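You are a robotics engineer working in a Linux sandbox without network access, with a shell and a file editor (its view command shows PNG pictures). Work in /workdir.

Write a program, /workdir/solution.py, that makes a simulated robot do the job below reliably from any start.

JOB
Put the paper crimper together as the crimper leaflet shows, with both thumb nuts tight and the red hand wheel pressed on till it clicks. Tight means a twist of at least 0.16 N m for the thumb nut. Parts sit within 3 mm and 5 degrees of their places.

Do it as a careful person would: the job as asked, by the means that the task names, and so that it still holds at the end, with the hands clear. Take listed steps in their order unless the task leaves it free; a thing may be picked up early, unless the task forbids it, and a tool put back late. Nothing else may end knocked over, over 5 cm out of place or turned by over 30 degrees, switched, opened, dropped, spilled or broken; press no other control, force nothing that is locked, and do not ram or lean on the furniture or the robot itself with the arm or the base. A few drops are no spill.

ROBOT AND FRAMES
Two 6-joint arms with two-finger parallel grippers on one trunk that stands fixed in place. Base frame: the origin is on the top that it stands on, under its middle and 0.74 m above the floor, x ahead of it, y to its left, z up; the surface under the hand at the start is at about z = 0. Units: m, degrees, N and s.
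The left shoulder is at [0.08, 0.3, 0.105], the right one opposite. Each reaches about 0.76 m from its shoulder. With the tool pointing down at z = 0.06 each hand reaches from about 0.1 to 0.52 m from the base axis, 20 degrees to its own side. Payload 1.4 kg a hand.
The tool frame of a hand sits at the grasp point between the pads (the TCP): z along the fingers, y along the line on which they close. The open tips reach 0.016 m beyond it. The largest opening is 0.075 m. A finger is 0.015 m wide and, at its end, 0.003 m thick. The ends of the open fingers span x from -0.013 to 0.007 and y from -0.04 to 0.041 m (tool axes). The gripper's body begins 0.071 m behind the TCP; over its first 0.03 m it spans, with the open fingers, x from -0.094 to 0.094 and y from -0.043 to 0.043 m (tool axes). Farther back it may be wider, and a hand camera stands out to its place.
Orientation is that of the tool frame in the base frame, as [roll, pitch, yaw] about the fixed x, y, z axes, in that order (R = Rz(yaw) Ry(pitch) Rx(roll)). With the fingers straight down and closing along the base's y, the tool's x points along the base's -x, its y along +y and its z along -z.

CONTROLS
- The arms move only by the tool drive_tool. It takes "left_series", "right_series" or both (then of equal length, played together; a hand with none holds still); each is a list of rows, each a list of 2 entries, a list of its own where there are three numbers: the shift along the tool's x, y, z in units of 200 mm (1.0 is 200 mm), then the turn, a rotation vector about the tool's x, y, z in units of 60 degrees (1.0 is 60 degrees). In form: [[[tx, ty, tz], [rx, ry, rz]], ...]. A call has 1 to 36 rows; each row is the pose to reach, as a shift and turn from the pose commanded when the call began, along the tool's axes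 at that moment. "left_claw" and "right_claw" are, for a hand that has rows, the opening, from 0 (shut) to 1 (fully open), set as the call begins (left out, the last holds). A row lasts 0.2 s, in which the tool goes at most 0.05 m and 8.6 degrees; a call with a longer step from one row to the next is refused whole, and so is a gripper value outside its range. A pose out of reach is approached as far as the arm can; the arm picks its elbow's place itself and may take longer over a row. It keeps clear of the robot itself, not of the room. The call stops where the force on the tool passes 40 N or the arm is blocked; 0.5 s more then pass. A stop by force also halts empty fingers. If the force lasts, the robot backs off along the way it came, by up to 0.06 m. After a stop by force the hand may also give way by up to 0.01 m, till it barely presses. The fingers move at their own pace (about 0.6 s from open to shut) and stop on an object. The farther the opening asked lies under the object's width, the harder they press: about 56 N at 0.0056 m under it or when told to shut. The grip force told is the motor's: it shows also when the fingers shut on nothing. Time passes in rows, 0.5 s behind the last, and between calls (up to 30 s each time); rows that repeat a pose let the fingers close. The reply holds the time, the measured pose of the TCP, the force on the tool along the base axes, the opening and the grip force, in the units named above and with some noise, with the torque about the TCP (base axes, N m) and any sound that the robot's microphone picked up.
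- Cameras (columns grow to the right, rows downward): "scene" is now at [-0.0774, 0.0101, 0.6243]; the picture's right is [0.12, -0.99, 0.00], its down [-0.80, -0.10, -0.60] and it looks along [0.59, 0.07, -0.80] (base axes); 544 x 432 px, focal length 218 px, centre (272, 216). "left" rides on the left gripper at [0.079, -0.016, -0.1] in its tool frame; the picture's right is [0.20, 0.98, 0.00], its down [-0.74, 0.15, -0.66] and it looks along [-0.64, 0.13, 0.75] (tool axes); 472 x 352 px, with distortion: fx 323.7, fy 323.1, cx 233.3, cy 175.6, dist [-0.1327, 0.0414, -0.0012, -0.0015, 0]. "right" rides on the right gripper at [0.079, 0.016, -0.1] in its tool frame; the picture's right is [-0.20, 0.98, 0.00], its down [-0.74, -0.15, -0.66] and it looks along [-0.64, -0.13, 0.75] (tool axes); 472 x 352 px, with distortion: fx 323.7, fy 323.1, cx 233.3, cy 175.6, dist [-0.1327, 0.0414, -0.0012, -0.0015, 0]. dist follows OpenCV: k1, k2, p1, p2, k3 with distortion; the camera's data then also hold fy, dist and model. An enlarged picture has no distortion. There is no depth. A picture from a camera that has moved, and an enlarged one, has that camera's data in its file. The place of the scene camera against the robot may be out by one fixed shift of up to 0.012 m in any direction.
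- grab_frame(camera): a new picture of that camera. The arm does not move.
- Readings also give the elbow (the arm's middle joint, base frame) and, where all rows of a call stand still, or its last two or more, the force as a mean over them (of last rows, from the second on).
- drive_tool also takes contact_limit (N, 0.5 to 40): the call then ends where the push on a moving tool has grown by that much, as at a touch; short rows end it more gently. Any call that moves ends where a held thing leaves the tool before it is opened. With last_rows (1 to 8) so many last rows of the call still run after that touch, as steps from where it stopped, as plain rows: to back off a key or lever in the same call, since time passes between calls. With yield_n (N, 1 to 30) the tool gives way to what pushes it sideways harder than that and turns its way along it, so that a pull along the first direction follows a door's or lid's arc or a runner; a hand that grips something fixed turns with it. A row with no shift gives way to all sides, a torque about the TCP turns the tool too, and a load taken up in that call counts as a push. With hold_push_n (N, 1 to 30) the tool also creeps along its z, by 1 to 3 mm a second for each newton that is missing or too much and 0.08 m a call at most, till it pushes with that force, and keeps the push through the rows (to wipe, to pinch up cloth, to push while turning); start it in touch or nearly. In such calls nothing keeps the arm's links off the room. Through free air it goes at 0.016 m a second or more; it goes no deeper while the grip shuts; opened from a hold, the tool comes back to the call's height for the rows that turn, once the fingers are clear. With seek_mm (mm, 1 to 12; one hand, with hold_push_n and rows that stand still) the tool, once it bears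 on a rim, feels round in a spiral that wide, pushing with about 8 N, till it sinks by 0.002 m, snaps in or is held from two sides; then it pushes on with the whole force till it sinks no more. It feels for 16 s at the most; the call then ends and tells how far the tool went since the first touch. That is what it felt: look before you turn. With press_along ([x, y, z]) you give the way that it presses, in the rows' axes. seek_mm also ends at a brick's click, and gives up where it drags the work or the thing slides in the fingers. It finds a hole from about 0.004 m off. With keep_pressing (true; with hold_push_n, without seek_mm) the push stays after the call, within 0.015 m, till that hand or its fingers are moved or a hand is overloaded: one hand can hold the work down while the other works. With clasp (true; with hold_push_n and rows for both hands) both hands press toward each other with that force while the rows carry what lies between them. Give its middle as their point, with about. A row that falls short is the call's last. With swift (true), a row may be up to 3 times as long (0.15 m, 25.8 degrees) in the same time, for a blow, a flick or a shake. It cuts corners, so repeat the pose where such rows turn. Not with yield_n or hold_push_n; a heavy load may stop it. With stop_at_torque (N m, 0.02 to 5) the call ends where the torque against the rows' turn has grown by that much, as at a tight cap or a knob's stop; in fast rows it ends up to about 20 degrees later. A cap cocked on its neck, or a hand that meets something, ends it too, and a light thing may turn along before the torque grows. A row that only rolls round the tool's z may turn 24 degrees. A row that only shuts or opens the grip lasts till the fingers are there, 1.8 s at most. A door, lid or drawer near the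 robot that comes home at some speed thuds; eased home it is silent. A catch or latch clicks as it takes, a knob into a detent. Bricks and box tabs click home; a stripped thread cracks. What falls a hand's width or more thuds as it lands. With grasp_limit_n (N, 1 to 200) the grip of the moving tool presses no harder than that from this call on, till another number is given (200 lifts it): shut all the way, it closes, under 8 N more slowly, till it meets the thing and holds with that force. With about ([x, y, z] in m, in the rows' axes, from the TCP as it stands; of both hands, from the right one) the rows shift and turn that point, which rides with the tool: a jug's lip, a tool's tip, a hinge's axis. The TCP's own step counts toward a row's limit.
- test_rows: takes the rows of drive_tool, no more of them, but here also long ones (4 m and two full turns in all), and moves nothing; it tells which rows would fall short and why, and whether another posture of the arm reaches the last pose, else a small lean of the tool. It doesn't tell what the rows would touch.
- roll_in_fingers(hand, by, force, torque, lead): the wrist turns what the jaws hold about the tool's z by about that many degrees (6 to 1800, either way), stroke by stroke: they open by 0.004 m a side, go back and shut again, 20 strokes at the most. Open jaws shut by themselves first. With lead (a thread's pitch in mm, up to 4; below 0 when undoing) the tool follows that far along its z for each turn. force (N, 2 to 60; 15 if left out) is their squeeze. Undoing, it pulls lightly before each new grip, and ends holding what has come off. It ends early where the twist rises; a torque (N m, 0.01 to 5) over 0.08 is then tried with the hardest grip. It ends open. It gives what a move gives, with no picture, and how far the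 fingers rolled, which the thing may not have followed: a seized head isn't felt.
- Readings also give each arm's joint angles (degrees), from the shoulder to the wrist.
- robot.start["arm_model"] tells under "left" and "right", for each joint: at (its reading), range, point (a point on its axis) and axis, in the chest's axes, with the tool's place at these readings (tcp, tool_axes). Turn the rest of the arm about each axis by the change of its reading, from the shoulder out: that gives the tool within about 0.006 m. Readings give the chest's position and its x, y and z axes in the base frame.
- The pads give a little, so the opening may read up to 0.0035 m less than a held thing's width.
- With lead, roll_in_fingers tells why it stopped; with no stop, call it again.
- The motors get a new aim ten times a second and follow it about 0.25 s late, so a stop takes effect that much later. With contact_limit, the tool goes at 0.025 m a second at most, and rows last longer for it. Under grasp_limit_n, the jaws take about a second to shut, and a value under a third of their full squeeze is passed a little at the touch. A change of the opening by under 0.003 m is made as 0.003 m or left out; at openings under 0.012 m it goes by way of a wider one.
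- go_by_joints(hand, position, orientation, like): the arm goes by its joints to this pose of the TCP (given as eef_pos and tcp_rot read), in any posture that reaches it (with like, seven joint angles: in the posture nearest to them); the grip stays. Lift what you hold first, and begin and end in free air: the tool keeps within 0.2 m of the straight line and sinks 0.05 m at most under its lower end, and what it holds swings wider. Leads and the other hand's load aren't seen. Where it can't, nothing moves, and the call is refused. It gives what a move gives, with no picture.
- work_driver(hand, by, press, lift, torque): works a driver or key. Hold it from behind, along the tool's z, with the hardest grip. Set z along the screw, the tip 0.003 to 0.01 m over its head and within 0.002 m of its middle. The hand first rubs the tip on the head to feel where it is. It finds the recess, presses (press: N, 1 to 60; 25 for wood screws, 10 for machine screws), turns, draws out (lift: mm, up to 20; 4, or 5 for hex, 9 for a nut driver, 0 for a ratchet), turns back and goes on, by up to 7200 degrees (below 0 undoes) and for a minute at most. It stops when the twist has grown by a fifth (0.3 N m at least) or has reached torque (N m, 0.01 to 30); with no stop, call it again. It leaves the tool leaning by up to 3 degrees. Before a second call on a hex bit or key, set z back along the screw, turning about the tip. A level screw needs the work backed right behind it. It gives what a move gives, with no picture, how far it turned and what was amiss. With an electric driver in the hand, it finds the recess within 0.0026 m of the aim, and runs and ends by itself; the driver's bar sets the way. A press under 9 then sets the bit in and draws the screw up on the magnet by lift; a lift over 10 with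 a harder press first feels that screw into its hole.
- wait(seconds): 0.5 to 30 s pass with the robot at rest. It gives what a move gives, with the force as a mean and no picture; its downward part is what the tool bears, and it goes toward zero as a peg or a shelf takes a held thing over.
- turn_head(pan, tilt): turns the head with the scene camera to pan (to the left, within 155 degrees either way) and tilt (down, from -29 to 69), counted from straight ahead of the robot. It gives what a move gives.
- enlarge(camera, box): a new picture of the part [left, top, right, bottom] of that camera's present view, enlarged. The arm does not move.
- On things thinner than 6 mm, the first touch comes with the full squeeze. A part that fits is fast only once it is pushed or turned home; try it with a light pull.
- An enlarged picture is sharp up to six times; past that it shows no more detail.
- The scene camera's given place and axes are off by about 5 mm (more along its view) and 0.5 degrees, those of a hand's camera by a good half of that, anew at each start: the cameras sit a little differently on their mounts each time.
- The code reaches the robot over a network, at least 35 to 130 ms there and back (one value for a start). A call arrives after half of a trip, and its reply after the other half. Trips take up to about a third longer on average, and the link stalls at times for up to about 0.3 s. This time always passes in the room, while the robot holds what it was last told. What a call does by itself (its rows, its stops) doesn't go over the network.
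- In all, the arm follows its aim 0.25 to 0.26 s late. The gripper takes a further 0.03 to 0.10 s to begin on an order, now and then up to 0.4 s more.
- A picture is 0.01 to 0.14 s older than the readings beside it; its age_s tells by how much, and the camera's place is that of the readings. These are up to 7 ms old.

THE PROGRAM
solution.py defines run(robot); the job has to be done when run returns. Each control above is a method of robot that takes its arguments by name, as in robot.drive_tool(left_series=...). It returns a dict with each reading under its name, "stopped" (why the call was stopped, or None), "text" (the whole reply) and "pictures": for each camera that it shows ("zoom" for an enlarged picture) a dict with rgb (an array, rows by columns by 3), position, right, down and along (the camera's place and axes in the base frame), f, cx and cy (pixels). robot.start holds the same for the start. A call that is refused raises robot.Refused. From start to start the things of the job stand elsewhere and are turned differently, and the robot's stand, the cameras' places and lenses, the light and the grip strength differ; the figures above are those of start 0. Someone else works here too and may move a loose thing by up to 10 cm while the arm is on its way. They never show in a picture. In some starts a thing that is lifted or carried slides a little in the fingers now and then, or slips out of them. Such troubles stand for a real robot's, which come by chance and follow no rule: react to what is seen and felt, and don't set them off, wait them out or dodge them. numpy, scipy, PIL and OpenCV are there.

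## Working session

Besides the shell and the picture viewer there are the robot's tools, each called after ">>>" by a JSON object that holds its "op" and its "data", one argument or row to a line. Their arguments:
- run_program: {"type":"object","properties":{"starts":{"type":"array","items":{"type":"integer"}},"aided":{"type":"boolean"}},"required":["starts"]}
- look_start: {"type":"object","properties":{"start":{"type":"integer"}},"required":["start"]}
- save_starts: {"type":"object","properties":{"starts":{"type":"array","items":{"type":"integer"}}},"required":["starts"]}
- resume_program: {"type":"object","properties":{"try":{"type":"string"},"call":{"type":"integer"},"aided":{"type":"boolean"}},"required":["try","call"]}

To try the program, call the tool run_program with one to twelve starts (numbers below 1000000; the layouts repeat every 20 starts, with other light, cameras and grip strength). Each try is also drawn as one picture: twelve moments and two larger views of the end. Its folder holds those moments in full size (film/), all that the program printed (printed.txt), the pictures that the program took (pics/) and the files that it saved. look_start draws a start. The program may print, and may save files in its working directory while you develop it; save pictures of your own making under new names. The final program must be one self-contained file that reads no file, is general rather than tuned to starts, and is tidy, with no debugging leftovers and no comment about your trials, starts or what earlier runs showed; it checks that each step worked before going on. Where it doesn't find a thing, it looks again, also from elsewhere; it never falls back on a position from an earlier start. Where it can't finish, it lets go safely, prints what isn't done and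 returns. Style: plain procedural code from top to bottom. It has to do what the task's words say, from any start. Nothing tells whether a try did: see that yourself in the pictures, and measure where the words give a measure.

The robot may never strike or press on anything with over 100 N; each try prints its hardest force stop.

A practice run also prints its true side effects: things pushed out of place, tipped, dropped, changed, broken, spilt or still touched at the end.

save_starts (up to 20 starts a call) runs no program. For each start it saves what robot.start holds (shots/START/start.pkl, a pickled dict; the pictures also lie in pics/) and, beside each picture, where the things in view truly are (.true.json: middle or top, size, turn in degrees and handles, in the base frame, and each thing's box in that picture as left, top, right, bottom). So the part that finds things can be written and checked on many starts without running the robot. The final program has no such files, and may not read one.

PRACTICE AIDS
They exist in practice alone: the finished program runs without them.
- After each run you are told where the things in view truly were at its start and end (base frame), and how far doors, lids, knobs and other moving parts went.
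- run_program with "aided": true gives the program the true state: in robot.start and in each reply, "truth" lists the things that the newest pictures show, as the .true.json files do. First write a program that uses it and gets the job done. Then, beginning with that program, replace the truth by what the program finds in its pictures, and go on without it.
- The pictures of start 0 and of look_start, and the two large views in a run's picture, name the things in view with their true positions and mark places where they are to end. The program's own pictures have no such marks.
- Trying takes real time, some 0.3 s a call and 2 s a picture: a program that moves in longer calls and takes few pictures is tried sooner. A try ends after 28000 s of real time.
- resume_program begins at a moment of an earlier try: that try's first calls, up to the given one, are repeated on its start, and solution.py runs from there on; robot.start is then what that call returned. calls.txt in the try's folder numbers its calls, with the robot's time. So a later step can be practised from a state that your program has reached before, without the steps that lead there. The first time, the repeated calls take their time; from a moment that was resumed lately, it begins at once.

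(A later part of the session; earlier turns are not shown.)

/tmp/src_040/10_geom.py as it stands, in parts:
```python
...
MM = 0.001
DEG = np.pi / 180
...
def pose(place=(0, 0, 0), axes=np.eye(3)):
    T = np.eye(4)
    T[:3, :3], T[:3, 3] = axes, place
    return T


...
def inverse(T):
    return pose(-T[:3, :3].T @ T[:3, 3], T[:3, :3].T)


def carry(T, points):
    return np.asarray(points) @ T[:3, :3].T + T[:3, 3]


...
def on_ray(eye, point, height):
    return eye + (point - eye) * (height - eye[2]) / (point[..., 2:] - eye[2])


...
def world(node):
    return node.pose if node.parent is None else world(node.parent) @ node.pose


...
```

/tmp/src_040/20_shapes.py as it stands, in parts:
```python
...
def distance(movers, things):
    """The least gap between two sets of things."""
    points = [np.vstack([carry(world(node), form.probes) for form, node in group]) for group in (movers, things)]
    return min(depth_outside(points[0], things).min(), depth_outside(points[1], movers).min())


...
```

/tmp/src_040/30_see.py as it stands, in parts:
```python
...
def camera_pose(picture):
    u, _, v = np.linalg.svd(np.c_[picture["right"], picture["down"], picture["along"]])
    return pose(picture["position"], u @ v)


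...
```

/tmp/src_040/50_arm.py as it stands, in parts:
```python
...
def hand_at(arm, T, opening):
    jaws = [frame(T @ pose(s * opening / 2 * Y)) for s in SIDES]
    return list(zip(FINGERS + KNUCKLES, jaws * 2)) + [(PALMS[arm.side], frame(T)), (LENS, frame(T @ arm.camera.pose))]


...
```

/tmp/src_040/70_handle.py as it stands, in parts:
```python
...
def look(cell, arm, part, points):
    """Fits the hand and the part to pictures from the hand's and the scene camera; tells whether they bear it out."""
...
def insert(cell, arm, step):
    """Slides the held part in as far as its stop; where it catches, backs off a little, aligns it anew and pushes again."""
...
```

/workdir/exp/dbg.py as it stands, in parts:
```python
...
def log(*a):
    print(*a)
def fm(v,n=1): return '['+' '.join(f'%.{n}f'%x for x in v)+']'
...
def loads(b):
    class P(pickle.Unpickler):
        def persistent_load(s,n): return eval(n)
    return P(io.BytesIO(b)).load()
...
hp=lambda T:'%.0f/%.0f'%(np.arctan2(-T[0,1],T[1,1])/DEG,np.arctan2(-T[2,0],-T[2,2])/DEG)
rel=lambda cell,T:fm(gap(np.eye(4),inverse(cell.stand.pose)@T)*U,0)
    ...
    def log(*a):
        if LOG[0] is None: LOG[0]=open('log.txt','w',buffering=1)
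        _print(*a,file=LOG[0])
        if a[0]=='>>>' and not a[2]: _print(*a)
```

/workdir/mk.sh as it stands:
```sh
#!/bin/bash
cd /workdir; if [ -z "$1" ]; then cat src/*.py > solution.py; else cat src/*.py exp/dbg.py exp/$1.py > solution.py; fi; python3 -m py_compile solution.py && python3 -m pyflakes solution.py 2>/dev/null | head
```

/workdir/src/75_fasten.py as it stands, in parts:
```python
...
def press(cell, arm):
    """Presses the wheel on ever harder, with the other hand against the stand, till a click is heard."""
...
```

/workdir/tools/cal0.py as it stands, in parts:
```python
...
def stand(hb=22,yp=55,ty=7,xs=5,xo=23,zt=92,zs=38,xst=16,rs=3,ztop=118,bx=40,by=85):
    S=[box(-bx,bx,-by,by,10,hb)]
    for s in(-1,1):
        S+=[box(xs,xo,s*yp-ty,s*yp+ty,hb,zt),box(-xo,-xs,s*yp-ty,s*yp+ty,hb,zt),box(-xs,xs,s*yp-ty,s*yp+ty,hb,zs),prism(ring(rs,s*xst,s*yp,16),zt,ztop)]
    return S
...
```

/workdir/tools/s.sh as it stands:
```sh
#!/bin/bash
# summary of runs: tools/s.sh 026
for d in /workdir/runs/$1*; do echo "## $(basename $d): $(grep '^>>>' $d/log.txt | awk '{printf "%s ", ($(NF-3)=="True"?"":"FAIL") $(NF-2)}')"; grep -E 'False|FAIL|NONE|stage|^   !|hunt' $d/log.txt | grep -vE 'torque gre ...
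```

```bash
cd /workdir; tools/s.sh 042 150 14 | grep -v 'search c[3-5][0-9][0-9] pressure block False' | cut -c1-170; python3 - <<'EOF'
import sys;sys.path.insert(0,'tools')
from dev import *
j=json.load(open('runs/042_start43/pics/691_zoom.json'))
T=camera_pose(j)
for uv in ((124,310),(110,359),(408,331),(413,380),(262,345),(222,390),(302,390)):
    r=carry(T,np.r_[(np.array(uv)-[j['cx'],j['cy']])/j['f'],1]);print(uv,on_ray(T[:3,3],r,0.008)*1e3)
EOF
```

```text
## 042_start20: c139 c233 c323 c393 c502 c702 c841 FAILc1447 
   ! 814 drive_tool stopped in row 18 (right hand): the held thing left the tool; the commanded pose is now the measured one []
   ! restate 815
>>> ABORT False c1447 real 0
## 042_start31: c116 c188 c263 c320 c397 c575 c792 c1019 
   ! restate 638
   ! 1001 drive_tool None ['heard: snap']
## 042_start32: c147 c211 c379 FAILc516 
> choose c217 left pressure block stage[-11 200 17 0 -127 -127] left c22.1 w46 5/0>-90/0 op 16 16 from [-133 36 7 71 -66 -66] cpu91
 L17 c225 press FAIL sup 0.06/232 0.05/232 0.04/130 0.85/300 dT [0.0 0.0 0.0 0.0 0.0 0.0] dP [0.0 0.0 0.0 0.0 0.0 0.0] at [-132.7 36.0 6.7 71.5 -65.8 
> search c227 pressure block False [-133 36 7 71 -66 -66] cpu0
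> take c227 False cpu3
> search c234 pressure block False [-133 36 7 71 -66 -66] cpu0
> choose c234 left pressure block stage[-11 200 17 0 -127 -127] left c22.5 w46 7/5>-90/5 op 16 16 from [-121 -114 7 73 -64 -64] cpu40
> search c292 pressure block False [-133 36 7 71 -66 -66] cpu0
> choose c385 right pressure block NONE cpu0
## 042_start36: c111 c175 c243 c311 c400 c584 c753 c1110 
> press c857 False cpu1
 L89 c1074 hand  FAIL sup 1.00/126 1.00/128 0.00/9 0.51/286 dT [0.0 0.0 0.0 0.0 0.0 0.0] dP [0.0 0.0 0.0 0.0 0.0 0.0] at [0.2 -77.4 46.0 0.1 -22.9 0.2
   ! 1093 drive_tool None ['heard: snap']
## 042_start37: c136 c203 c399 c625 c690 c912 c1070 c1384 
   ! 233 drive_tool stopped in row 10 (left hand): the held thing left the tool; the commanded pose is now the measured one []
   ! restate 234
> choose c243 left pressure block stage[-11 200 17 0 127 127] left c23.5 w46 -96/5>-90/5 op 16 16 from [-65 -90 17 7 124 124] cpu51
> take c267 False cpu4
> choose c278 left pressure block stage[-131 -120 7 0 127 127] right c26.2 w46 82/25>90/25 op 16 11 from [-42 -100 16 9 123 123] cpu41
 L35 c393 press FAIL sup 0.00/0 0.00/0 0.72/124 0.29/27 dT [0.0 0.0 0.0 0.0 0.0 0.0] dP [0.0 0.0 0.0 0.0 0.0 0.0] at [0.4 55.7 99.6 0.0 -0.1 -0.1]
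> choose c404 right pressure block stage[-131 120 7 90 -0 -0] right c27.5 w46 2/5>90/5 op 16 11 from [-137 -215 7 70 -68 -68] cpu18
 L55 c619 press FAIL sup 0.00/0 0.00/0 0.80/141 0.29/17 dT [0.0 0.0 0.0 0.0 0.0 0.0] dP [0.0 0.0 0.0 0.0 0.0 0.0] at [-0.1 -55.3 99.1 1.0 -0.6 -180.0]
   ! 1045 drive_tool stopped in row 20 (right hand): the held thing left the tool; the commanded pose is now the measured one []
   ! restate 1046
> press c1190 False cpu1
 L118 c1347 hand  FAIL sup 1.00/122 1.00/123 0.00/8 0.42/347 dT [0.0 0.0 0.0 0.0 0.0 0.0] dP [0.0 0.0 0.0 0.0 0.0 0.0] at [0.1 -77.8 45.8 -0.3 -22.3 0
   ! 1364 drive_tool None ['heard: snap']
## 042_start38: c132 c189 c261 c327 c403 c562 c761 c960 
   ! restate 631
   ! 943 drive_tool None ['heard: snap']
## 042_start39: c124 c200 c271 c437 c497 c683 c911 c1019 
> choose c278 right pressure block stage[-51 120 17 69 -69 -69] right c21.0 w46 174/-0>180/0 op 16 16 from [-127 -129 7 66 -74 -74] cpu52
   ! 999 drive_tool None ['heard: snap']
## 042_start43: c133 c207 c275 c371 c449 c637 
 L26 c288 press FAIL sup 0.12/230 0.10/230 0.13/148 0.59/260 dT [0.0 0.0 0.0 0.0 0.0 0.0] dP [0.0 0.0 0.0 0.0 0.0 0.0] at [-83.3 -201.2 29.8 0.0 -0.0 
> locate_hand c289 False cpu0
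> take c294 False cpu3
> review bridg 0.45/264 thumb 1.00/110 False stand [0.6 0.0 0.0 -0.0 0.0 -0.1]
(124, 310) [100.43 194.51   8.  ]
(110, 359) [ 33.61 198.22   8.  ]
(408, 331) [  99.51 -204.34    8.  ]
(413, 380) [  36.15 -202.7     8.  ]
(262, 345) [66.29 -3.71  8.  ]
(222, 390) [ 6.38 44.78  8.  ]
(302, 390) [ 13.76 -58.2    8.  ]
```

```bash
cd /workdir; awk '/== kept s7 /{p=1} p' runs/042_start36/log.txt | grep -vE '^   (n|b) ' | cut -c1-175 | head -64; grep -E '^> (search|choose)' runs/042_start43/log.txt | cut -c1-150 | sed -n '9,16p'
```

```text
== kept s7 at call 759
> choose c759 hand wheel direct right c4.9 w39 90/50>90/50 op 16 16 from [97 186 31 0 -0 0] cpu1
 L64 c767 hand  ok sup 0.99/139 1.00/146 0.98/55 0.96/91 dT [-1.1 -0.1 -1.8 -0.2 0.1 0.1] dP [1.7 0.6 -2.2 0.9 12.9 0.1] at [98.6 186.3 28.6 0.9 12.9 0.3]
   s [0.8 2.9 -27.1] short [1.6 -2.4 -5.9 -0.5 0.8 -0.5] F [-5 -4 -1]  w 55.2
 L65 c773 hand  ok sup 1.00/111 1.00/120 0.95/38 0.85/69 dT [2.1 -1.9 -1.0 -0.1 -0.0 -0.2] dP [-0.1 0.7 -0.0 -1.0 0.4 0.0] at [98.5 187.0 28.6 -0.2 13.3 0.4]
   s [-0.6 0.3 -18.8] short [-1.5 -0.6 -2.2 -0.2 0.1 0.0] F [-1 -2 -0]  w 55.2
 L66 c779 hand  ok sup 0.99/111 1.00/121 1.00/15 1.00/54 dT [0.1 -0.4 -0.8 -0.1 0.1 -0.0] dP [0.3 -0.3 0.3 -0.5 -0.0 0.1] at [99.0 186.7 28.7 -0.7 13.2 0.5]
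> take c781 True cpu3
   s [0.0 0.0 40.0] short [-0.1 -1.2 -2.2 -0.3 0.1 -0.1] F [4 3 2]  w 37.6
 L67 c790 hand  ok sup 1.00/128 1.00/128 0.65/69 0.75/291 dT [-0.4 0.0 1.3 0.1 -0.1 -0.0] dP [0.1 -1.0 0.9 1.0 -1.5 0.2] at [-2.7 -106.9 44.9 0.9 -0.8 0.1]
   s [2.8 10.6 0.8] short [1.5 2.1 3.7 0.2 -0.4 0.4] F [-1 0 -2]  w 37.6
 L68 c807 hand  ok sup 1.00/128 1.00/127 0.48/69 0.63/276 dT [-0.9 0.7 0.3 -0.0 0.0 0.1] dP [0.0 -0.0 -0.0 -0.3 -0.2 -0.2] at [-0.9 -94.0 45.6 0.8 0.3 -0.6]
 L69 c812 hand  ok sup 1.00/128 1.00/128 0.49/71 0.62/282 dT [-0.1 0.1 0.0 -0.0 -0.0 0.0] dP [-0.0 -0.1 0.0 0.1 0.0 0.1] at [-0.3 -93.9 45.7 0.8 -0.3 -0.1]
   s [0.0 10.1 -0.4] short [-0.3 0.1 0.3 -0.3 -0.2 -0.2] F [-2 0 -1]  w 37.6
 L70 c819 hand  ok sup 1.00/128 1.00/128 0.22/57 0.53/300 dT [-0.0 -0.3 0.4 -0.2 0.0 -0.2] dP [0.0 0.0 -0.1 -0.3 0.1 -0.1] at [0.3 -79.1 45.6 -0.3 0.2 -0.1]
> insert c819 True cpu5
> locate_hand c824 True cpu0
   s [-0.9 -24.4 3.5] short [0.2 -3.0 3.3 -1.1 -0.3 -0.2] F [2 1 0]  w 24.2
> brace c826 True cpu1
   s [-0.0 25.0 -0.0] short [-1.2 -1.2 -0.4 -0.2 0.5 -0.3] F [-1 -1 -1]  w 24.2
> press c857 False cpu1
   s [0.0 -30.9 0.0] short [-2.4 -0.2 -0.3 0.0 0.5 -0.0] F [2 1 0]  w 37.6
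 L71 c866 hand  ok sup 1.00/127 1.00/128 0.45/34 0.97/85 dT [-0.0 -0.7 -2.4 -0.3 0.1 -0.0] dP [0.1 0.6 -0.1 -0.0 -0.0 -0.0] at [99.8 182.9 56.2 -1.2 0.9 0.3]
   s [-2.9 2.4 -13.5] short [-0.3 0.8 8.8 0.5 -0.5 0.1] F [4 4 -1]  w 37.6
 L72 c871 hand  ok sup 1.00/127 1.00/128 0.43/30 1.00/60 dT [-0.1 -0.4 -0.9 -0.1 0.0 0.0] dP [0.0 0.0 0.1 0.4 0.0 -0.0] at [97.5 184.1 33.1 -0.2 0.5 0.0]
   s [-0.2 1.2 1.7] short [-0.0 1.0 1.8 0.3 -0.4 0.1] F [4 5 1]  w 37.6
 L73 c876 hand  ok sup 1.00/127 1.00/128 0.41/30 0.98/60 dT [0.2 -0.1 0.0 -0.0 -0.1 0.0] dP [0.0 -0.0 0.0 0.0 -0.0 -0.0] at [97.7 184.1 33.1 -0.2 0.3 -0.0]
   s [-0.3 1.0 -4.8] short [-0.0 0.9 -0.7 0.2 -0.2 0.1] F [7 5 1]  w 37.6
   s [0.0 0.0 40.0] short [0.2 -0.6 2.3 -0.0 0.1 -0.0] F [-4 -4 -4]  w 54.8
 L74 c884 hand  ok sup 1.00/141 1.00/141 1.00/54 0.97/91 dT [0.4 -0.4 -0.5 -0.1 0.1 -0.1] dP [-0.0 -1.0 -0.7 1.0 -1.4 0.3] at [97.6 183.1 28.2 0.8 -1.2 0.3]
> lay_down c885 True cpu4
> free_hand c885 None cpu5
> review thumb 1.00/110 thumb 0.99/110 True stand [0.8 0.2 0.0 -0.0 0.0 -0.2]
== kept s7_2 at call 890
> choose c890 hand wheel direct right c7.2 w39 91/46>90/45 op 16 16 from [97 183 28 1 -1 0] cpu2
 L75 c898 hand  ok sup 1.00/141 1.00/144 0.91/46 0.93/96 dT [-1.0 0.2 -1.3 -0.1 0.1 0.1] dP [-0.1 -0.4 0.1 -0.2 0.1 -0.2] at [97.0 182.9 28.3 0.6 -1.1 0.2]
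   s [-1.0 2.2 -17.9] short [0.5 0.0 1.4 0.3 -0.1 -0.1] F [4 3 -1]  w 54.8
 L76 c904 hand  ok sup 1.00/118 1.00/119 0.90/16 0.89/69 dT [0.9 -0.9 -0.6 -0.1 -0.0 -0.1] dP [0.2 0.8 -0.2 -0.7 0.1 0.4] at [97.4 183.7 28.1 -0.1 -1.0 0.5]
   s [-0.1 1.8 -12.0] short [-2.3 -0.8 -10.6 -0.9 0.9 0.0] F [-6 -6 -1]  w 54.8
 L77 c910 hand  ok sup 1.00/114 1.00/115 0.95/20 0.89/68 dT [0.4 0.0 0.4 0.1 -0.1 -0.0] dP [0.3 -0.2 -0.1 -0.3 -0.0 -0.1] at [97.8 183.4 28.0 -0.5 -1.1 0.3]
> take c916 True cpu3
   s [0.0 0.0 40.0] short [-0.1 -0.8 5.3 0.1 -0.1 0.0] F [-3 -4 -2]  w 37.8
 L78 c925 hand  ok sup 1.00/126 1.00/126 0.63/64 0.80/382 dT [-0.4 0.5 0.5 0.2 0.0 0.0] dP [0.2 -0.2 1.4 0.2 0.0 0.2] at [-3.3 -105.3 43.2 0.1 -21.4 0.5]
   s [3.2 8.8 2.4] short [-0.5 2.0 1.8 0.1 -0.1 0.3] F [2 1 -3]  w 37.8
 L79 c940 hand  ok sup 0.99/126 1.00/128 0.41/57 0.70/346 dT [-0.4 0.2 0.2 0.1 0.1 -0.0] dP [-0.1 -0.4 0.3 1.8 -0.2 -0.1] at [-0.6 -96.5 46.1 2.6 -22.1 -0.2]
 L80 c955 hand  ok sup 1.00/126 1.00/128 0.80/30 0.68/351 dT [0.0 0.0 0.2 0.0 0.0 -0.1] dP [0.0 0.0 0.0 0.1 -0.0 -0.1] at [0.2 -95.5 46.2 0.6 -24.2 0.0]
 L81 c970 hand  ok sup 1.00/126 1.00/127 0.83/29 0.63/347 dT [-0.8 0.5 -0.5 -0.0 -0.0 0.3] dP [-0.0 -0.1 0.1 0.5 -0.1 -0.0] at [-1.2 -94.5 45.9 0.7 -24.3 0.1]
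 L82 c985 hand  ok sup 1.00/126 1.00/127 0.00/27 0.65/345 dT [-0.5 1.2 0.3 0.1 -0.2 0.4] dP [0.0 0.1 -0.1 -0.4 0.0 0.1] at [-0.7 -94.0 46.0 -0.9 -25.3 -0.4]
 L83 c1000 hand  ok sup 1.00/126 1.00/127 0.00/26 0.59/331 dT [-0.3 0.3 -0.2 -0.0 -0.2 0.3] dP [0.0 0.1 -0.0 -0.0 0.0 0.0] at [-0.7 -94.4 45.8 -1.1 -25.1 -1.1]
 L84 c1015 hand  ok sup 1.00/126 1.00/127 0.00/29 0.60/331 dT [0.8 -0.4 0.2 0.0 -0.1 -0.2] dP [-0.0 -0.0 0.0 0.1 -0.1 -0.0] at [1.2 -95.0 47.0 -1.3 -26.3 -0.3]
 L85 c1030 hand  ok sup 1.00/126 1.00/127 0.00/28 0.64/344 dT [-0.2 0.5 0.2 0.0 -0.1 0.2] dP [0.0 0.0 -0.0 -0.1 0.0 0.0] at [-0.1 -95.5 45.8 -1.6 -25.9 0.0]
   s [-0.3 9.7 -2.0] short [0.9 5.0 0.6 1.4 -0.4 0.9] F [1 -1 1]  w 37.8
   s [0.9 8.6 0.6] short [1.0 8.4 0.6 1.1 -0.6 1.3] F [-2 -5 3]  w 37.8
 L86 c1051 hand  ok sup 0.99/126 1.00/127 0.00/20 0.55/331 dT [1.1 -1.6 0.7 0.1 0.3 -0.7] dP [-0.0 -0.1 0.0 -0.1 0.0 0.0] at [-0.2 -87.9 45.6 -1.5 -21.5 -1.9]
   s [0.0 -4.0 0.0] short [0.5 -1.3 -4.6 -0.3 0.9 -0.2] F [-2 -0 1]  w 37.8
 L87 c1056 hand  ok sup 1.00/126 1.00/126 0.00/24 0.56/325 dT [-0.1 0.5 0.6 0.1 -0.1 0.2] dP [0.0 0.1 -0.0 0.1 -0.0 -0.0] at [-0.8 -90.0 50.9 -0.9 -22.6 -1.8]
 L88 c1067 hand  ok sup 0.99/126 1.00/127 0.69/27 0.64/281 dT [0.0 -0.2 0.1 0.1 0.1 -0.1] dP [0.0 0.1 -0.1 -0.4 0.0 -0.0] at [0.3 -91.5 45.7 -0.0 -21.8 0.7]
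   s [-0.5 8.6 -1.0] short [-0.2 -0.1 -0.4 -0.1 0.4 -0.2] F [2 2 -1]  w 37.8
 L89 c1074 hand  FAIL sup 1.00/126 1.00/128 0.00/9 0.51/286 dT [0.0 0.0 0.0 0.0 0.0 0.0] dP [0.0 0.0 0.0 0.0 0.0 0.0] at [0.2 -77.4 46.0 0.1 -22.9 0.2]
> insert c1074 True cpu12
> locate_hand c1079 True cpu0
   s [0.1 -24.1 2.8] short [0.6 -3.3 2.5 -0.7 -0.3 -0.2] F [0 2 0]  w 24.2
> brace c1081 True cpu1
   ! 1093 drive_tool None ['heard: snap']
> choose c55 driving roller direct left c2.6 w27 -90/25>-90/25 op 16 16 from [-42 199 26 0 -0 -0] cpu0
> choose c139 idler roller direct left c2.8 w27 -90/25>-90/25 op 16 16 from [20 195 26 0 -0 0] cpu0
> choose c213 left pressure block direct left c3.4 w14 -161/15>-0/15 op 16 16 from [-86 -39 30 0 0 -161] cpu1
> choose c282 right pressure block direct right c4.7 w46 -34/20>90/20 op 16 16 from [-83 -201 30 0 -0 56] cpu1
> search c291 pressure block True [-43 -250 30 0 -0 -22] cpu1
> choose c299 right pressure block direct right c2.6 w14 -21/20>-0/20 op 16 16 from [-45 -249 30 0 -0 -21] cpu0
> choose c376 bridge plate direct right c3.0 w50 90/25>90/25 op 16 16 from [57 -186 23 -0 -0 -0] cpu0
> choose c455 left thumb nut direct right c3.6 w26 15/25>75/25 op 16 16 from [123 -229 17 0 -0 0] cpu1
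```

```bash
cd /workdir; cat > exp/e42.py <<'EOF'

def run(robot):
    st,pics=pickle.load(open('/workdir/runs/042_start36/L070.pkl','rb'));cell,arm,part,points,a=loads(st);cell.robot=robot;NC[0]=816
    look(cell,arm,part,points)
    global lean
    l0=lean
    def lean(cell,one,force):
        r=l0(cell,one,force);R=LASTD[0]
        log('lean',one.name,fm(force,0),r,'wheel',rel(cell,world(part.frame)),'%.1f'%(1e3*(inverse(cell.stand.pose)@world(part.frame))[1,3]),'F',fm(R['right_ft_force'],0),fm(R['left_ft_force'],0),'left',fm(cell.arms[0].tool.pose[:3,3]*1e3),'w',R['right_grip_width'])
        if one is arm: look(cell,arm,part,points)
        return r
    press(cell,arm)
EOF
./mk.sh e42; sed -n '814,820p' runs/042_start36/calls.txt
```

```text
814 895.9 s drive_tool
815 896.0 s test_rows
816 897.9 s drive_tool
817 898.0 s enlarge
818 898.1 s enlarge
819 898.2 s enlarge
820 899.3 s test_rows
```

>>> {"op": "resume_program", "data": {
  "try": "042_start36",
  "call": 816
}}

```text
start 36: the program ran to its end; ended at 955 s after 62 calls; force stops 0; side effects: pc knob is still touched; picture: runs/044_start36/film.png
truly, at the start (base frame, m): driving roller middle [0.265, 0.19, 0.024], turned 11.0 degrees; idler roller middle [0.327, 0.196, 0.024], turned -5.0 degrees; pressure block middle [0.224, -0.02, 0.023], turned -38.0 degrees; pressure block middle [0.31, -0.221, 0.022], turned 46.0 degrees; bridge plate middle [0.363, -0.186, 0.023], turned -90.0 degrees; thumb nut middle [0.453, -0.162, 0.017], turned 83.0 degrees; thumb nut middle [0.439, -0.041, 0.017], turned 131.0 degrees; hand wheel middle [0.404, 0.186, 0.03], turned -180.0 degrees; crimper stand middle [0.305, 0.0, 0.064], turned -90.0 degrees; crimper project board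 middle [0.337, 0.0, 0.014], turned -90.0 degrees; crimper leaflet middle [0.59, -0.031, 0.133], turned -86.0 degrees; purple scrapbook album middle [0.617, 0.575, 0.048], turned -95.0 degrees; grey scrapbook album middle [0.617, 0.575, 0.016], turned -87.0 degrees; red twine spool middle [0.677, -0.53, 0.04], turned 90.0 degrees; green twine spool middle [0.637, -0.61, 0.04], turned 90.0 degrees
truly, at the end (base frame, m): driving roller middle [0.305, -0.008, 0.046], turned 180.0 degrees; idler roller middle [0.305, 0.002, 0.073], turned 0.0 degrees; pressure block middle [0.305, 0.055, 0.091], turned 90.0 degrees; pressure block middle [0.305, -0.054, 0.091], turned 90.0 degrees; bridge plate middle [0.306, 0.001, 0.107], turned -90.0 degrees; thumb nut middle [0.288, -0.054, 0.117], turned 81.0 degrees; thumb nut middle [0.322, 0.056, 0.117], turned 107.0 degrees; hand wheel middle [0.305, -0.077, 0.046], turned 0.0 degrees; crimper stand middle [0.305, 0.001, 0.064], turned -90.0 degrees; crimper project board middle [0.337, 0.0, 0.014], turned -90.0 degrees; crimper leaflet middle [0.59, -0.031, 0.133], turned -86.0 degrees; purple scrapbook album middle [0.617, 0.575, 0.048], turned -95.0 degrees; grey scrapbook album middle [0.617, 0.575, 0.016], turned -87.0 degrees
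```

```bash
cd /workdir; cut -c1-190 runs/044_start36/log.txt; awk '/== kept s7 /{p=1} p' runs/042_start37/log.txt | grep -vE '^   (n|b) ' | cut -c1-175 | awk '/> press/{exit} {print}' | tail -12;  for d in runs/04[02]*; do echo $(basename $d) $(grep -E '^> brace|snap' $d/log.txt | cut -c1-22); done
```

```text
 L1 c819 hand  ok sup 1.00/128 1.00/128 0.27/57 0.52/300 dT [-0.0 -0.4 0.5 -0.2 -0.0 -0.2] dP [0.0 0.1 -0.1 -0.5 0.1 -0.1] at [0.3 -79.1 45.7 -0.4 0.2 -0.1]
> locate_hand c824 True cpu0
   s [-0.6 -23.1 3.5] short [-0.1 -3.0 4.3 -0.9 -0.2 -0.3] F [1 1 -0]  w 24.2
> brace c826 True cpu1
lean left [0 -8 0] True wheel [0 -79 46 -0 0 -0] -78.8 F [-0 -1 -1] [-0 6 -0] left [307.2 82.9 58.4] w 0.0376
lean right [-0 14 -0] True wheel [1 -75 48 0 -0 0] -75.2 F [-1 -12 -2] [0 6 0] left [307.2 82.8 58.4] w 0.0376
 L2 c833 hand  ok sup 1.00/128 1.00/128 0.18/57 0.54/315 dT [-1.2 -3.7 -1.8 -0.3 0.3 -0.1] dP [-0.0 -0.2 0.1 0.6 -0.0 0.0] at [-0.2 -79.2 46.2 0.5 -0.0 0.2]
lean left [0 -8 0] True wheel [-0 -79 46 0 -0 0] -79.2 F [-2 -11 -2] [0 8 1] left [307.3 82.8 58.5] w 0.0376
lean right [-0 20 -0] True wheel [-0 -78 47 1 -0 0] -77.9 F [-2 -18 -3] [-1 7 -0] left [307.3 82.8 58.5] w 0.0376
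 L3 c840 hand  ok sup 1.00/128 1.00/128 0.14/57 0.55/305 dT [-0.0 -1.0 -0.2 -0.3 0.0 -0.1] dP [0.0 0.1 -0.0 -0.3 0.0 0.0] at [-0.1 -78.8 46.4 0.1 -0.1 0.3]
lean left [0 -13 0] True wheel [-0 -79 46 0 -0 0] -78.7 F [-2 -19 -3] [1 11 0] left [307.5 82.2 59.2] w 0.0376
lean right [-0 26 -0] True wheel [1 -77 47 1 -0 0] -77.0 F [-2 -23 -2] [0 12 0] left [307.5 82.1 59.1] w 0.0376
 L4 c847 hand  ok sup 1.00/128 1.00/128 0.24/51 0.53/308 dT [-0.6 -0.2 -0.7 -0.5 0.4 -0.2] dP [0.0 0.1 -0.1 -0.5 0.0 -0.0] at [0.2 -77.4 46.4 -0.5 -0.0 0.3]
lean left [0 -18 0] True wheel [0 -77 46 -0 0 0] -77.1 F [-2 -24 -3] [-0 17 -2] left [307.7 81.4 59.5] w 0.0376
lean right [-0 31 -0] True wheel [2 -75 47 -0 -0 0] -75.5 F [-1 -28 -1] [-1 18 -2] left [307.6 81.4 59.5] w 0.0376
 L5 c854 hand  ok sup 1.00/128 1.00/128 0.19/50 0.56/309 dT [-1.6 -1.9 -0.9 -0.3 0.3 -0.0] dP [0.0 0.2 -0.1 -0.9 0.1 -0.0] at [0.1 -77.4 46.0 -1.3 0.0 0.3]
lean left [0 -22 0] True wheel [0 -77 46 -1 0 0] -77.3 F [-0 -28 -1] [1 19 0] left [307.8 80.9 59.9] w 0.0376
lean right [-0 35 -0] True wheel [0 -77 47 -1 -0 0] -76.5 F [0 -31 -2] [1 20 -1] left [307.6 80.6 60.1] w 0.0376
 L6 c861 hand  ok sup 1.00/128 1.00/128 0.25/51 0.54/309 dT [-0.1 -0.5 -0.3 -0.2 0.1 -0.1] dP [-0.0 -0.2 0.1 0.7 -0.1 0.0] at [0.2 -77.4 46.4 -0.7 -0.0 0.2]
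lean right [-0 10 -0] True wheel [-1 -78 46 -1 0 0] -78.1 F [1 -10 -0] [0 20 -1] left [307.5 80.6 60.0] w 0.0376
 L7 c866 hand  ok sup 1.00/126 1.00/128 0.22/54 0.55/307 dT [1.0 -0.6 -0.2 0.4 -0.2 0.0] dP [0.0 0.3 -0.3 -2.1 0.1 -0.0] at [0.1 -78.4 45.3 -2.7 0.1 0.3]
lean left [-0 0 -0] True wheel [0 -78 45 -3 0 0] -78.4 F [1 -11 -1] [1 1 0] left [307.0 82.6 58.2] w 0.0376
lean right [-0 0 -0] True wheel [-0 -80 44 -3 0 0] -79.7 F [0 -1 -0] [1 2 1] left [307.0 82.6 58.2] w 0.0376
 L8 c873 hand  ok sup 1.00/126 1.00/128 0.25/55 0.55/297 dT [0.3 0.7 0.9 0.3 -0.2 0.1] dP [-0.0 0.0 -0.1 -0.9 0.1 0.0] at [-0.0 -78.9 45.2 -3.7 0.1 0.3]
   s [-0.0 25.0 -0.0] short [-0.2 -1.4 0.3 -0.4 0.5 -0.2] F [-0 -1 0]  w 24.2
> press c878 False cpu8
   s [0.0 0.0 40.0] short [1.7 1.4 10.3 0.9 -0.8 0.0] F [-2 -2 -2]  w 37.6
 L98 c1112 hand  ok sup 0.99/128 1.00/128 0.60/68 0.78/280 dT [-0.2 0.4 0.7 0.1 0.0 -0.0] dP [0.0 -1.0 0.7 0.4 -0.4 0.1] at [-3.2 -107.7 43.8 0.1 0.9 0.1]
   s [3.2 11.2 1.8] short [-0.6 1.5 2.0 -0.2 0.1 -0.1] F [0 0 -3]  w 37.6
 L99 c1129 hand  ok sup 1.00/128 1.00/128 0.57/67 0.71/281 dT [-0.6 0.6 0.3 -0.0 0.1 0.1] dP [0.0 -0.1 0.1 0.8 -0.1 -0.2] at [-0.4 -94.9 45.9 1.8 -0.4 0.6]
 L100 c1144 hand  ok sup 1.00/128 1.00/128 0.57/69 0.70/272 dT [-0.2 -0.1 0.2 -0.0 0.1 -0.1] dP [0.0 0.1 -0.1 -0.4 -0.0 -0.0] at [-0.5 -96.1 45.4 0.8 1.1 -1.2]
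   s [-0.0 10.1 -0.9] short [-0.5 -0.6 -0.1 -0.1 0.2 -0.0] F [1 -0 -2]  w 37.6
 L101 c1151 hand  ok sup 1.00/128 1.00/128 0.32/53 0.55/294 dT [-0.5 -0.3 0.2 -0.2 0.1 -0.1] dP [0.0 0.1 -0.1 -0.9 0.1 -0.0] at [-0.0 -78.6 45.8 -1.0 -0.1 -0.1]
> insert c1151 True cpu4
> locate_hand c1156 True cpu0
   s [-0.0 -22.4 -2.4] short [-0.7 -3.4 2.8 -0.9 -0.3 -0.6] F [1 1 -1]  w 24.2
> brace c1158 True cpu1
   s [0.1 25.0 -0.0] short [1.4 -2.2 0.9 -0.5 -0.4 -0.1] F [1 -0 -0]  w 24.2
040_start21 > brace c942 True cpu1 ! 954 drive_tool No
040_start22 > brace c980 True cpu1 ! 992 drive_tool No
040_start24 > brace c1013 True cpu ! 1023 drive_tool N
040_start27 > brace c914 True cpu1 ! 926 drive_tool No
040_start28 > brace c927 True cpu1 ! 939 drive_tool No
040_start29 > brace c867 True cpu1 ! 877 drive_tool No
040_start30 > brace c968 True cpu1 ! 978 drive_tool No
040_start53 > brace c1064 True cpu ! 1074 drive_tool N
042_start20
042_start31 > brace c989 True cpu0 ! 1001 drive_tool N
042_start32
042_start36 > brace c826 True cpu1 > brace c1081 True cpu ! 1093 drive_tool N
042_start37 > brace c1158 True cpu > brace c1354 True cpu ! 1364 drive_tool N
042_start38 > brace c931 True cpu0 ! 943 drive_tool No
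042_start39 > brace c989 True cpu1 ! 999 drive_tool No
042_start43
```

```bash
cd /workdir; for d in runs/03[79]* runs/04[02]*; do awk -v d=$(basename $d) '/^ L.*hand /{l=$0; getl=1} /^   s /{s=$0} /^> insert/{ins=l; ss=s} /snap/{sn=$2} /^> brace/{b=substr($3,2)} /^> press/{print d, $4, sn-b, substr(ins,index(ins," at ")), substr(ss,index(ss,"short")); sn=0; p=1} p&&/^ L.*hand /{print "        after:", substr($0,index($0," at ")); p=0}' $d/log.txt; done
```

```text
039_start25 True 12  at [-0.1 -79.1 45.8 -0.4 0.2 0.0] short [-0.2 0.7 0.2 0.1 -0.1 -0.1] F [1 0 -0]  w 37.6
        after:  at [-0.1 -76.0 45.7 0.3 0.1 0.1]
039_start26 True 12  at [-0.3 -78.7 45.7 -0.8 -0.2 0.1] short [0.3 -0.7 0.2 0.1 0.2 -0.3] F [0 1 -2]  w 37.6
        after:  at [-0.3 -76.2 45.6 0.4 -0.6 0.5]
039_start35 True 12  at [0.5 -79.2 45.7 -1.0 0.2 0.1] short [-0.9 -0.0 -0.3 -0.2 -0.2 -0.2] F [1 -1 0]  w 38.0
        after:  at [-0.1 -75.9 45.8 0.6 0.0 0.7]
040_start21 True 12  at [-0.6 -79.3 45.6 -0.3 -0.3 0.0] short [-0.0 -0.1 0.2 -0.1 0.4 -0.2] F [0 -2 -2]  w 37.9
        after:  at [-0.4 -77.2 45.7 0.3 -0.6 0.3]
040_start22 True 12  at [-0.2 -79.1 45.7 -1.0 0.3 -0.7] short [-0.1 1.1 -0.1 0.3 -0.2 0.3] F [-3 -1 -3]  w 37.9
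        after:  at [-0.3 -76.4 45.8 0.0 0.4 0.6]
040_start24 True 10  at [0.1 -77.9 45.6 -0.6 -0.0 0.2] short [-1.1 0.1 1.0 0.2 0.0 0.1] F [-1 0 -2]  w 38.0
        after:  at [0.3 -76.3 44.9 0.2 -0.1 -0.2]
040_start27 True 12  at [-0.2 -79.3 45.7 -0.8 0.4 -0.5] short [0.2 0.9 -0.2 -0.1 -0.2 0.1] F [0 -2 -1]  w 37.8
        after:  at [0.1 -76.0 44.8 -0.1 -0.2 -0.4]
040_start28 True 12  at [-0.8 -79.2 45.9 -1.4 0.1 -0.1] short [0.5 1.3 -0.3 0.2 0.0 0.1] F [-1 -1 -2]  w 37.6
        after:  at [0.3 -75.7 45.1 -0.1 0.2 -0.2]
040_start29 True 10  at [0.4 -77.8 45.6 -0.5 -0.1 -0.3] short [-0.8 -0.1 -0.0 -0.2 0.1 0.1] F [-1 -0 0]  w 37.8
        after:  at [-0.0 -75.8 45.7 0.2 -0.3 0.3]
040_start30 True 10  at [-0.3 -79.1 46.2 -1.2 0.3 -0.2] short [0.2 0.1 -0.2 0.3 -0.2 -0.0] F [1 -2 -1]  w 37.7
        after:  at [-0.0 -75.8 45.8 0.1 -0.0 0.4]
040_start53 True 10  at [0.2 -78.2 45.7 -0.4 0.2 -0.3] short [-0.2 0.1 0.1 0.3 -0.1 0.1] F [2 0 0]  w 37.8
        after:  at [-0.0 -75.8 45.8 0.2 -0.2 0.4]
042_start31 True 12  at [0.4 -77.6 45.9 0.2 0.3 -0.1] short [0.8 -1.4 0.1 -0.0 -0.1 -0.3] F [2 1 -1]  w 37.8
        after:  at [-0.4 -76.4 45.7 0.5 0.4 0.5]
042_start36 False -826  at [0.3 -79.1 45.6 -0.3 0.2 -0.1] short [-0.3 0.1 0.3 -0.3 -0.2 -0.2] F [-2 0 -1]  w 37.6
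        after:  at [99.8 182.9 56.2 -1.2 0.9 0.3]
042_start36 True 12  at [0.2 -77.4 46.0 0.1 -22.9 0.2] short [-0.2 -0.1 -0.4 -0.1 0.4 -0.2] F [2 2 -1]  w 37.8
        after:  at [-0.4 -76.1 45.7 0.6 -23.6 0.6]
042_start37 False -1158  at [-0.0 -78.6 45.8 -1.0 -0.1 -0.1] short [-0.5 -0.6 -0.1 -0.1 0.2 -0.0] F [1 -0 -2]  w 37.6
        after:  at [98.2 186.5 68.8 0.7 -0.1 0.0]
042_start37 True 10  at [0.1 -77.8 45.8 -0.3 -22.3 0.1] short [-0.1 0.3 -0.3 0.3 -0.2 -0.0] F [2 1 -1]  w 37.8
        after:  at [0.3 -75.9 45.6 0.8 -19.5 1.3]
042_start38 True 12  at [-0.0 -79.5 45.7 0.2 -0.3 -0.1] short [0.6 -1.5 0.0 0.2 0.5 -0.2] F [1 0 -1]  w 37.8
        after:  at [-0.0 -76.2 44.7 0.2 -0.2 -0.3]
042_start39 True 10  at [-0.6 -77.6 46.0 -0.9 0.1 -0.2] short [0.2 0.5 0.4 -0.0 0.1 -0.1] F [1 -1 -1]  w 37.8
        after:  at [-0.4 -76.1 45.6 0.7 -0.4 0.5]
```

View /workdir/runs/044_start36/L006.jpg

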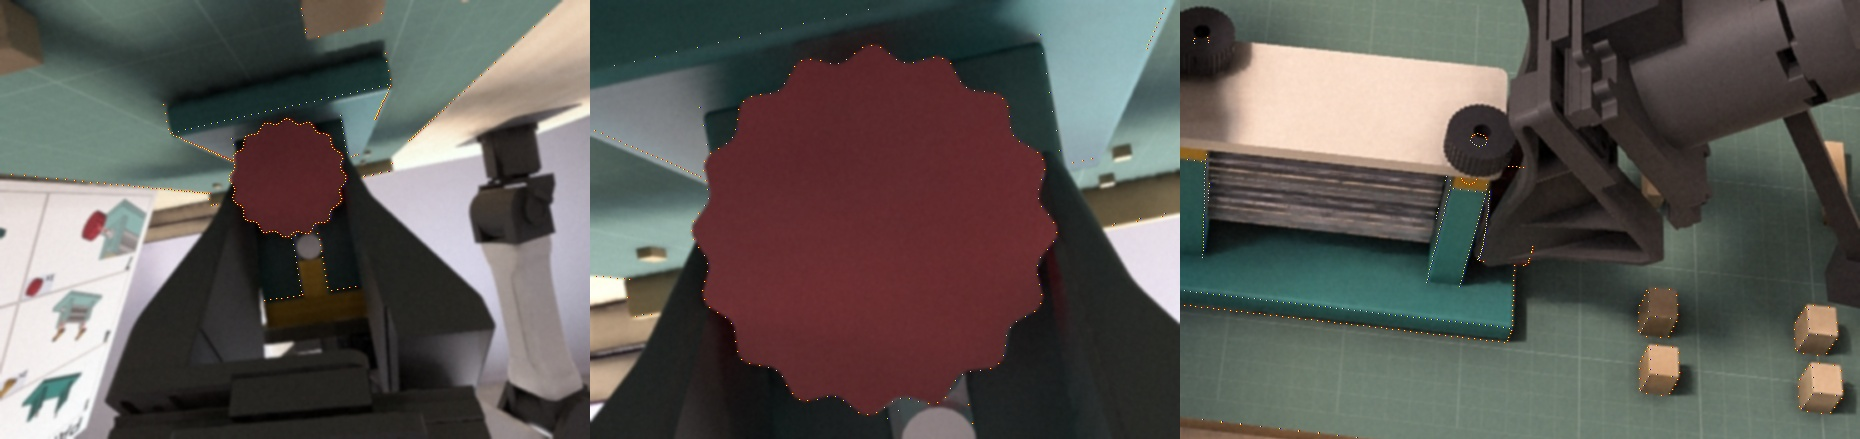

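```bash
cd /workdir; cat > exp/e42.py <<'EOF'

def run(robot):
    st,pics=pickle.load(open('/workdir/runs/042_start36/L070.pkl','rb'));cell,arm,part,points,a=loads(st);cell.robot=robot;NC[0]=816
    look(cell,arm,part,points)
    global lean
    l0=lean
    def lean(cell,one,force):
        r=l0(cell,one,force);R=LASTD[0]
        log('lean',one.name,fm(force,0),r,'wheel',rel(cell,world(part.frame)),'F',fm(R['right_ft_force'],0),'M',fm(R['right_wrist_torque'],2),fm(R['left_ft_force'],0),'hand',rel(cell,arm.tool.pose),hp(arm.tool.pose))
        if one is arm and force[1]>30:
            look(cell,arm,part,points)
            h=hand_at(arm,arm.tool.pose,arm.opening)
            for n,t in [(p.name,p.thing) for p in cell.parts]+[('stand',cell.fixture[0])]: log(n,'%.1f %.1f'%(1e3*distance(h[:2],[t]),1e3*distance(h[2:],[t])))
            raise SystemExit
        return r
    press(cell,arm)
EOF
./mk.sh e42
```

```text
(no output)
```

>>> {"op": "resume_program", "data": {
  "try": "042_start36",
  "call": 816
}}

```text
start 36: the program ran to its end; ended at 927 s after 29 calls; force stops 0; side effects: pc stand is still touched; pc knob is still touched; picture: runs/045_start36/film.png
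truly, at the start (base frame, m): driving roller middle [0.265, 0.19, 0.024], turned 11.0 degrees; idler roller middle [0.327, 0.196, 0.024], turned -5.0 degrees; pressure block middle [0.224, -0.02, 0.023], turned -38.0 degrees; pressure block middle [0.31, -0.221, 0.022], turned 46.0 degrees; bridge plate middle [0.363, -0.186, 0.023], turned -90.0 degrees; thumb nut middle [0.453, -0.162, 0.017], turned 83.0 degrees; thumb nut middle [0.439, -0.041, 0.017], turned 131.0 degrees; hand wheel middle [0.404, 0.186, 0.03], turned -180.0 degrees; crimper stand middle [0.305, 0.0, 0.064], turned -90.0 degrees; crimper project board middle [0.337, 0.0, 0.014], turned -90.0 degrees; crimper leaflet middle [0.59, -0.031, 0.133], turned -86.0 degrees; purple scrapbook album middle [0.617, 0.575, 0.048], turned -95.0 degrees; grey scrapbook album middle [0.617, 0.575, 0.016], turned -87.0 degrees; red twine spool middle [0.677, -0.53, 0.04], turned 90.0 degrees; green twine spool middle [0.637, -0.61, 0.04], turned 90.0 degrees
truly, at the end (base frame, m): driving roller middle [0.305, -0.009, 0.046], turned -179.0 degrees; idler roller middle [0.305, 0.001, 0.073], turned -2.0 degrees; pressure block middle [0.305, 0.055, 0.091], turned 90.0 degrees; pressure block middle [0.305, -0.055, 0.091], turned 90.0 degrees; bridge plate middle [0.306, 0.001, 0.107], turned -90.0 degrees; thumb nut middle [0.288, -0.055, 0.117], turned 81.0 degrees; thumb nut middle [0.322, 0.055, 0.117], turned 106.0 degrees; hand wheel middle [0.305, -0.077, 0.047], turned 1.0 degrees; crimper stand middle [0.305, 0.0, 0.064], turned -90.0 degrees; crimper project board middle [0.337, 0.0, 0.014], turned -90.0 degrees; crimper leaflet middle [0.59, -0.031, 0.133], turned -86.0 degrees
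```

```bash
cd /workdir; cut -c1-190 runs/045_start36/log.txt
```

```text
 L1 c819 hand  ok sup 1.00/128 1.00/128 0.21/57 0.51/301 dT [0.0 -0.4 0.5 -0.2 0.0 -0.2] dP [0.0 0.1 -0.1 -0.4 0.0 -0.1] at [0.3 -79.1 45.7 -0.3 0.2 -0.1]
> locate_hand c824 True cpu0
   s [-1.3 -23.9 3.4] short [-1.1 -3.0 3.2 -1.1 -0.1 -0.4] F [3 1 -0]  w 24.2
> brace c826 True cpu1
lean left [0 -8 0] True wheel [0 -79 46 -0 0 -0] F [-1 0 -2] M [0.13 -0.05 0.05] [1 7 -0] hand [0 -83 53 -97 99 47] 90/50
lean right [-0 14 -0] True wheel [1 -75 48 0 -0 0] F [-1 -10 -3] M [-0.15 0.01 -0.02] [1 7 -1] hand [1 -80 55 -97 98 47] 90/51
lean left [0 -8 0] True wheel [1 -75 48 0 -0 0] F [-2 -10 -2] M [-0.17 0.01 -0.05] [0 7 -1] hand [1 -80 55 -97 98 47] 90/51
lean right [-0 20 -0] True wheel [1 -74 48 1 -0 1] F [-2 -19 -2] M [-0.08 -0.04 0.03] [1 7 -0] hand [1 -79 56 -97 97 48] 91/51
lean left [0 -13 0] True wheel [1 -74 49 1 -0 1] F [-2 -18 -3] M [-0.06 -0.05 0.01] [1 12 0] hand [1 -79 56 -97 97 48] 91/51
lean right [-0 26 -0] True wheel [2 -73 49 1 -1 1] F [-3 -22 -3] M [-0.10 0.00 -0.05] [-1 12 -0] hand [2 -77 56 -97 97 47] 91/51
lean left [0 -18 0] True wheel [2 -73 49 1 -1 1] F [-2 -23 -3] M [-0.06 -0.03 -0.06] [-1 17 -0] hand [2 -77 56 -97 97 47] 91/51
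lean right [-0 31 -0] True wheel [2 -72 49 1 -1 1] F [-2 -28 -2] M [-0.17 0.01 -0.05] [-1 16 -1] hand [2 -76 56 -97 97 48] 91/51
 L2 c845 hand  ok sup 1.00/128 1.00/128 0.19/47 0.56/324 dT [-1.7 -4.8 -2.9 -1.1 0.8 -0.5] dP [0.0 -0.0 -0.1 -0.5 0.0 0.0] at [0.1 -76.8 46.3 -0.6 0.0 0.2]
driving roller 10.4 53.8
idler roller 12.9 39.9
bridge plate 7.7 10.2
hand wheel -1.4 36.5
pressure block 9.3 14.3
pressure block 1000.0 1000.0
thumb nut 6.9 5.7
thumb nut 1000.0 1000.0
stand 3.3 18.9
```

```bash
cd /workdir; python3 - <<'EOF'
import sys;sys.path.insert(0,'tools')
from dev import *
import re,os
for d in sorted(glob.glob('runs/039*')+glob.glob('runs/04[02]*')):
    last=None
    for l in open(d+'/log.txt'):
        m=re.match(r' L(\d+) c\d+ hand',l)
        if m: last=int(m.group(1))
        if l.startswith('> press'):
            st,pics=pickle.load(open(f'{d}/L{last:03d}.pkl','rb'));cell,arm,part,points,a=loads(st)
            T=cell.stand.pose@pose(np.array([0,-77,45.6])*MM)
            W=world(part.frame);hold=inverse(W)@arm.tool.pose
            P=np.vstack([carry(world(n),f.corners) for f,n in hand_at(arm,hold,arm.opening)[:2]])
            tip=carry(hold,[0,0,0.016])
            print(d[5:],l.split()[3],'tip',fm(tip*1e3),'protr %.1f'%(P[np.abs(P[:,2])<0.03,1].max()*1e3),'pitch %.0f'%(np.arcsin(hold[1,2])/DEG))
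EOF
```

```text
039_start25 True tip [-0.1 6.9 -3.5] protr 10.7 pitch 49
039_start26 True tip [-0.2 7.2 -3.8] protr 10.9 pitch 50
039_start35 True tip [-0.7 6.6 -8.7] protr 10.2 pitch 51
040_start21 True tip [-0.1 7.3 -4.9] protr 11.1 pitch 50
040_start22 True tip [-0.2 7.0 -4.6] protr 10.9 pitch 49
040_start24 True tip [-0.0 5.7 -6.4] protr 9.4 pitch 50
040_start27 True tip [-0.2 6.4 -5.0] protr 10.2 pitch 50
040_start28 True tip [-0.2 5.8 -4.5] protr 9.6 pitch 49
040_start29 True tip [-0.2 6.1 -4.7] protr 9.9 pitch 50
040_start30 True tip [-0.1 5.2 -4.3] protr 9.1 pitch 49
040_start53 True tip [-0.1 5.5 -3.5] protr 9.2 pitch 50
042_start31 True tip [-0.2 7.2 -2.1] protr 10.9 pitch 51
042_start36 False tip [-0.2 7.6 -3.1] protr 11.4 pitch 50
042_start36 True tip [-0.1 6.5 -6.0] protr 10.7 pitch 45
042_start37 False tip [-0.1 8.2 -2.9] protr 11.9 pitch 51
042_start37 True tip [-0.3 3.8 -6.8] protr 8.1 pitch 43
042_start38 True tip [-0.2 6.2 -4.8] protr 9.9 pitch 51
042_start39 True tip [-0.1 5.9 -6.2] protr 9.9 pitch 47
```

```bash
cd /workdir; python3 - <<'EOF'
import glob,re,numpy as np
for d in sorted(glob.glob('runs/03[4-9]*')+glob.glob('runs/04[02]*')):
    held=False
    try: L=open(d+'/log.txt').readlines()
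    except: continue
    for l in L:
        if l.startswith('> take') and 'True' in l: held=True
        if l.startswith(('> insert','> lay_down','> free_hand')): held=False
        m=re.match(r' L(\d+) c\d+ (\w+) +(\w+) sup (\S+ \S+ \S+).*dP \[(.*?)\]',l)
        if m and held:
            v=np.array(m.group(5).split(),float);s=[float(x.split('/')[0]) for x in m.group(4).split()]
            if m.group(2)=='hand': v[4]=0
            if np.abs(v[:3]).max()>3 or np.abs(v[3:]).max()>5 or m.group(3)=='FAIL' or max(s[:2])<0.85: print(d[5:],m.group(1),m.group(2),m.group(3),m.group(4),v)
        if 'left the tool' in l: print(d[5:],l[:60].strip())
EOF
```

```text
034_start25 4 drivi ok 0.94/155 0.95/137 0.95/199 [ 0.1  3.5  0.3 -1.1  0.  -0.3]
034_start26 105 hand ok 1.00/118 1.00/110 1.00/44 [-0.3 -3.2 -3.6  7.9  0.  -1.4]
034_start26 127 hand FAIL 1.00/128 1.00/128 0.00/0 [0. 0. 0. 0. 0. 0.]
034_start26 138 hand FAIL 1.00/125 1.00/125 0.27/71 [0. 0. 0. 0. 0. 0.]
034_start34 4 drivi ok 0.84/154 0.81/156 0.70/184 [-0.1 -1.4 -2.6  0.4  0.   0.3]
034_start34 40 press ok 1.00/146 1.00/146 0.00/0 [-0.   3.3  0.5 -3.4  0.2 -0.2]
039_start26 37 press FAIL 0.00/0 0.00/0 0.33/133 [0. 0. 0. 0. 0. 0.]
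039_start35 38 press FAIL 0.00/0 0.00/0 0.59/123 [0. 0. 0. 0. 0. 0.]
040_start21 11 idler ok 0.93/142 0.92/132 0.95/128 [ 0.1 -0.6 -3.3  1.4  0.   0.1]
040_start27 4 drivi ok 0.95/157 0.94/141 0.94/179 [ 0.1  4.2  0.2 -0.8 -0.  -0.1]
040_start29 4 drivi ok 0.95/157 0.94/146 0.96/179 [ 0.1  4.7  0.1 -0.8  0.  -0.5]
042_start20 4 drivi ok 0.94/159 0.95/148 0.96/191 [-0.   3.8 -0.1 -0.9 -0.  -0.2]
042_start20 ! 814 drive_tool stopped in row 18 (right hand): the held
042_start20 76 hand ok 0.68/150 0.67/119 0.64/80 [-0.3  4.2 -8.2  4.8  0.  -0.1]
042_start20 77 hand ok 0.70/154 0.68/153 0.54/79 [ 0.3 -0.3 -0.5  0.5  0.  -0.1]
042_start20 78 hand ok 0.82/136 0.83/117 0.50/79 [ 0.1 -2.1 -2.6 -3.2  0.   0.1]
042_start20 81 hand ok 0.98/160 0.99/160 0.80/133 [ 0.1 -1.9  0.4 17.1  0.  -0. ]
042_start36 4 drivi ok 0.95/156 0.94/140 0.94/178 [ 0.1  5.3  0.5 -0.8  0.  -0.1]
042_start36 89 hand FAIL 1.00/126 1.00/128 0.00/9 [0. 0. 0. 0. 0. 0.]
042_start37 ! 233 drive_tool stopped in row 10 (left hand): the held
042_start37 35 press FAIL 0.00/0 0.00/0 0.72/124 [0. 0. 0. 0. 0. 0.]
042_start37 55 press FAIL 0.00/0 0.00/0 0.80/141 [0. 0. 0. 0. 0. 0.]
042_start37 60 bridg ok 0.99/180 0.99/185 0.93/237 [-0.   0.6 -3.2  1.4  0.1 -0.1]
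042_start37 ! 1045 drive_tool stopped in row 20 (right hand): the hel
042_start37 118 hand FAIL 1.00/122 1.00/123 0.00/8 [0. 0. 0. 0. 0. 0.]
042_start38 34 bridg ok 0.99/172 0.99/175 0.94/249 [ 0.   0.  -6.4  1.9  0.  -0. ]
```

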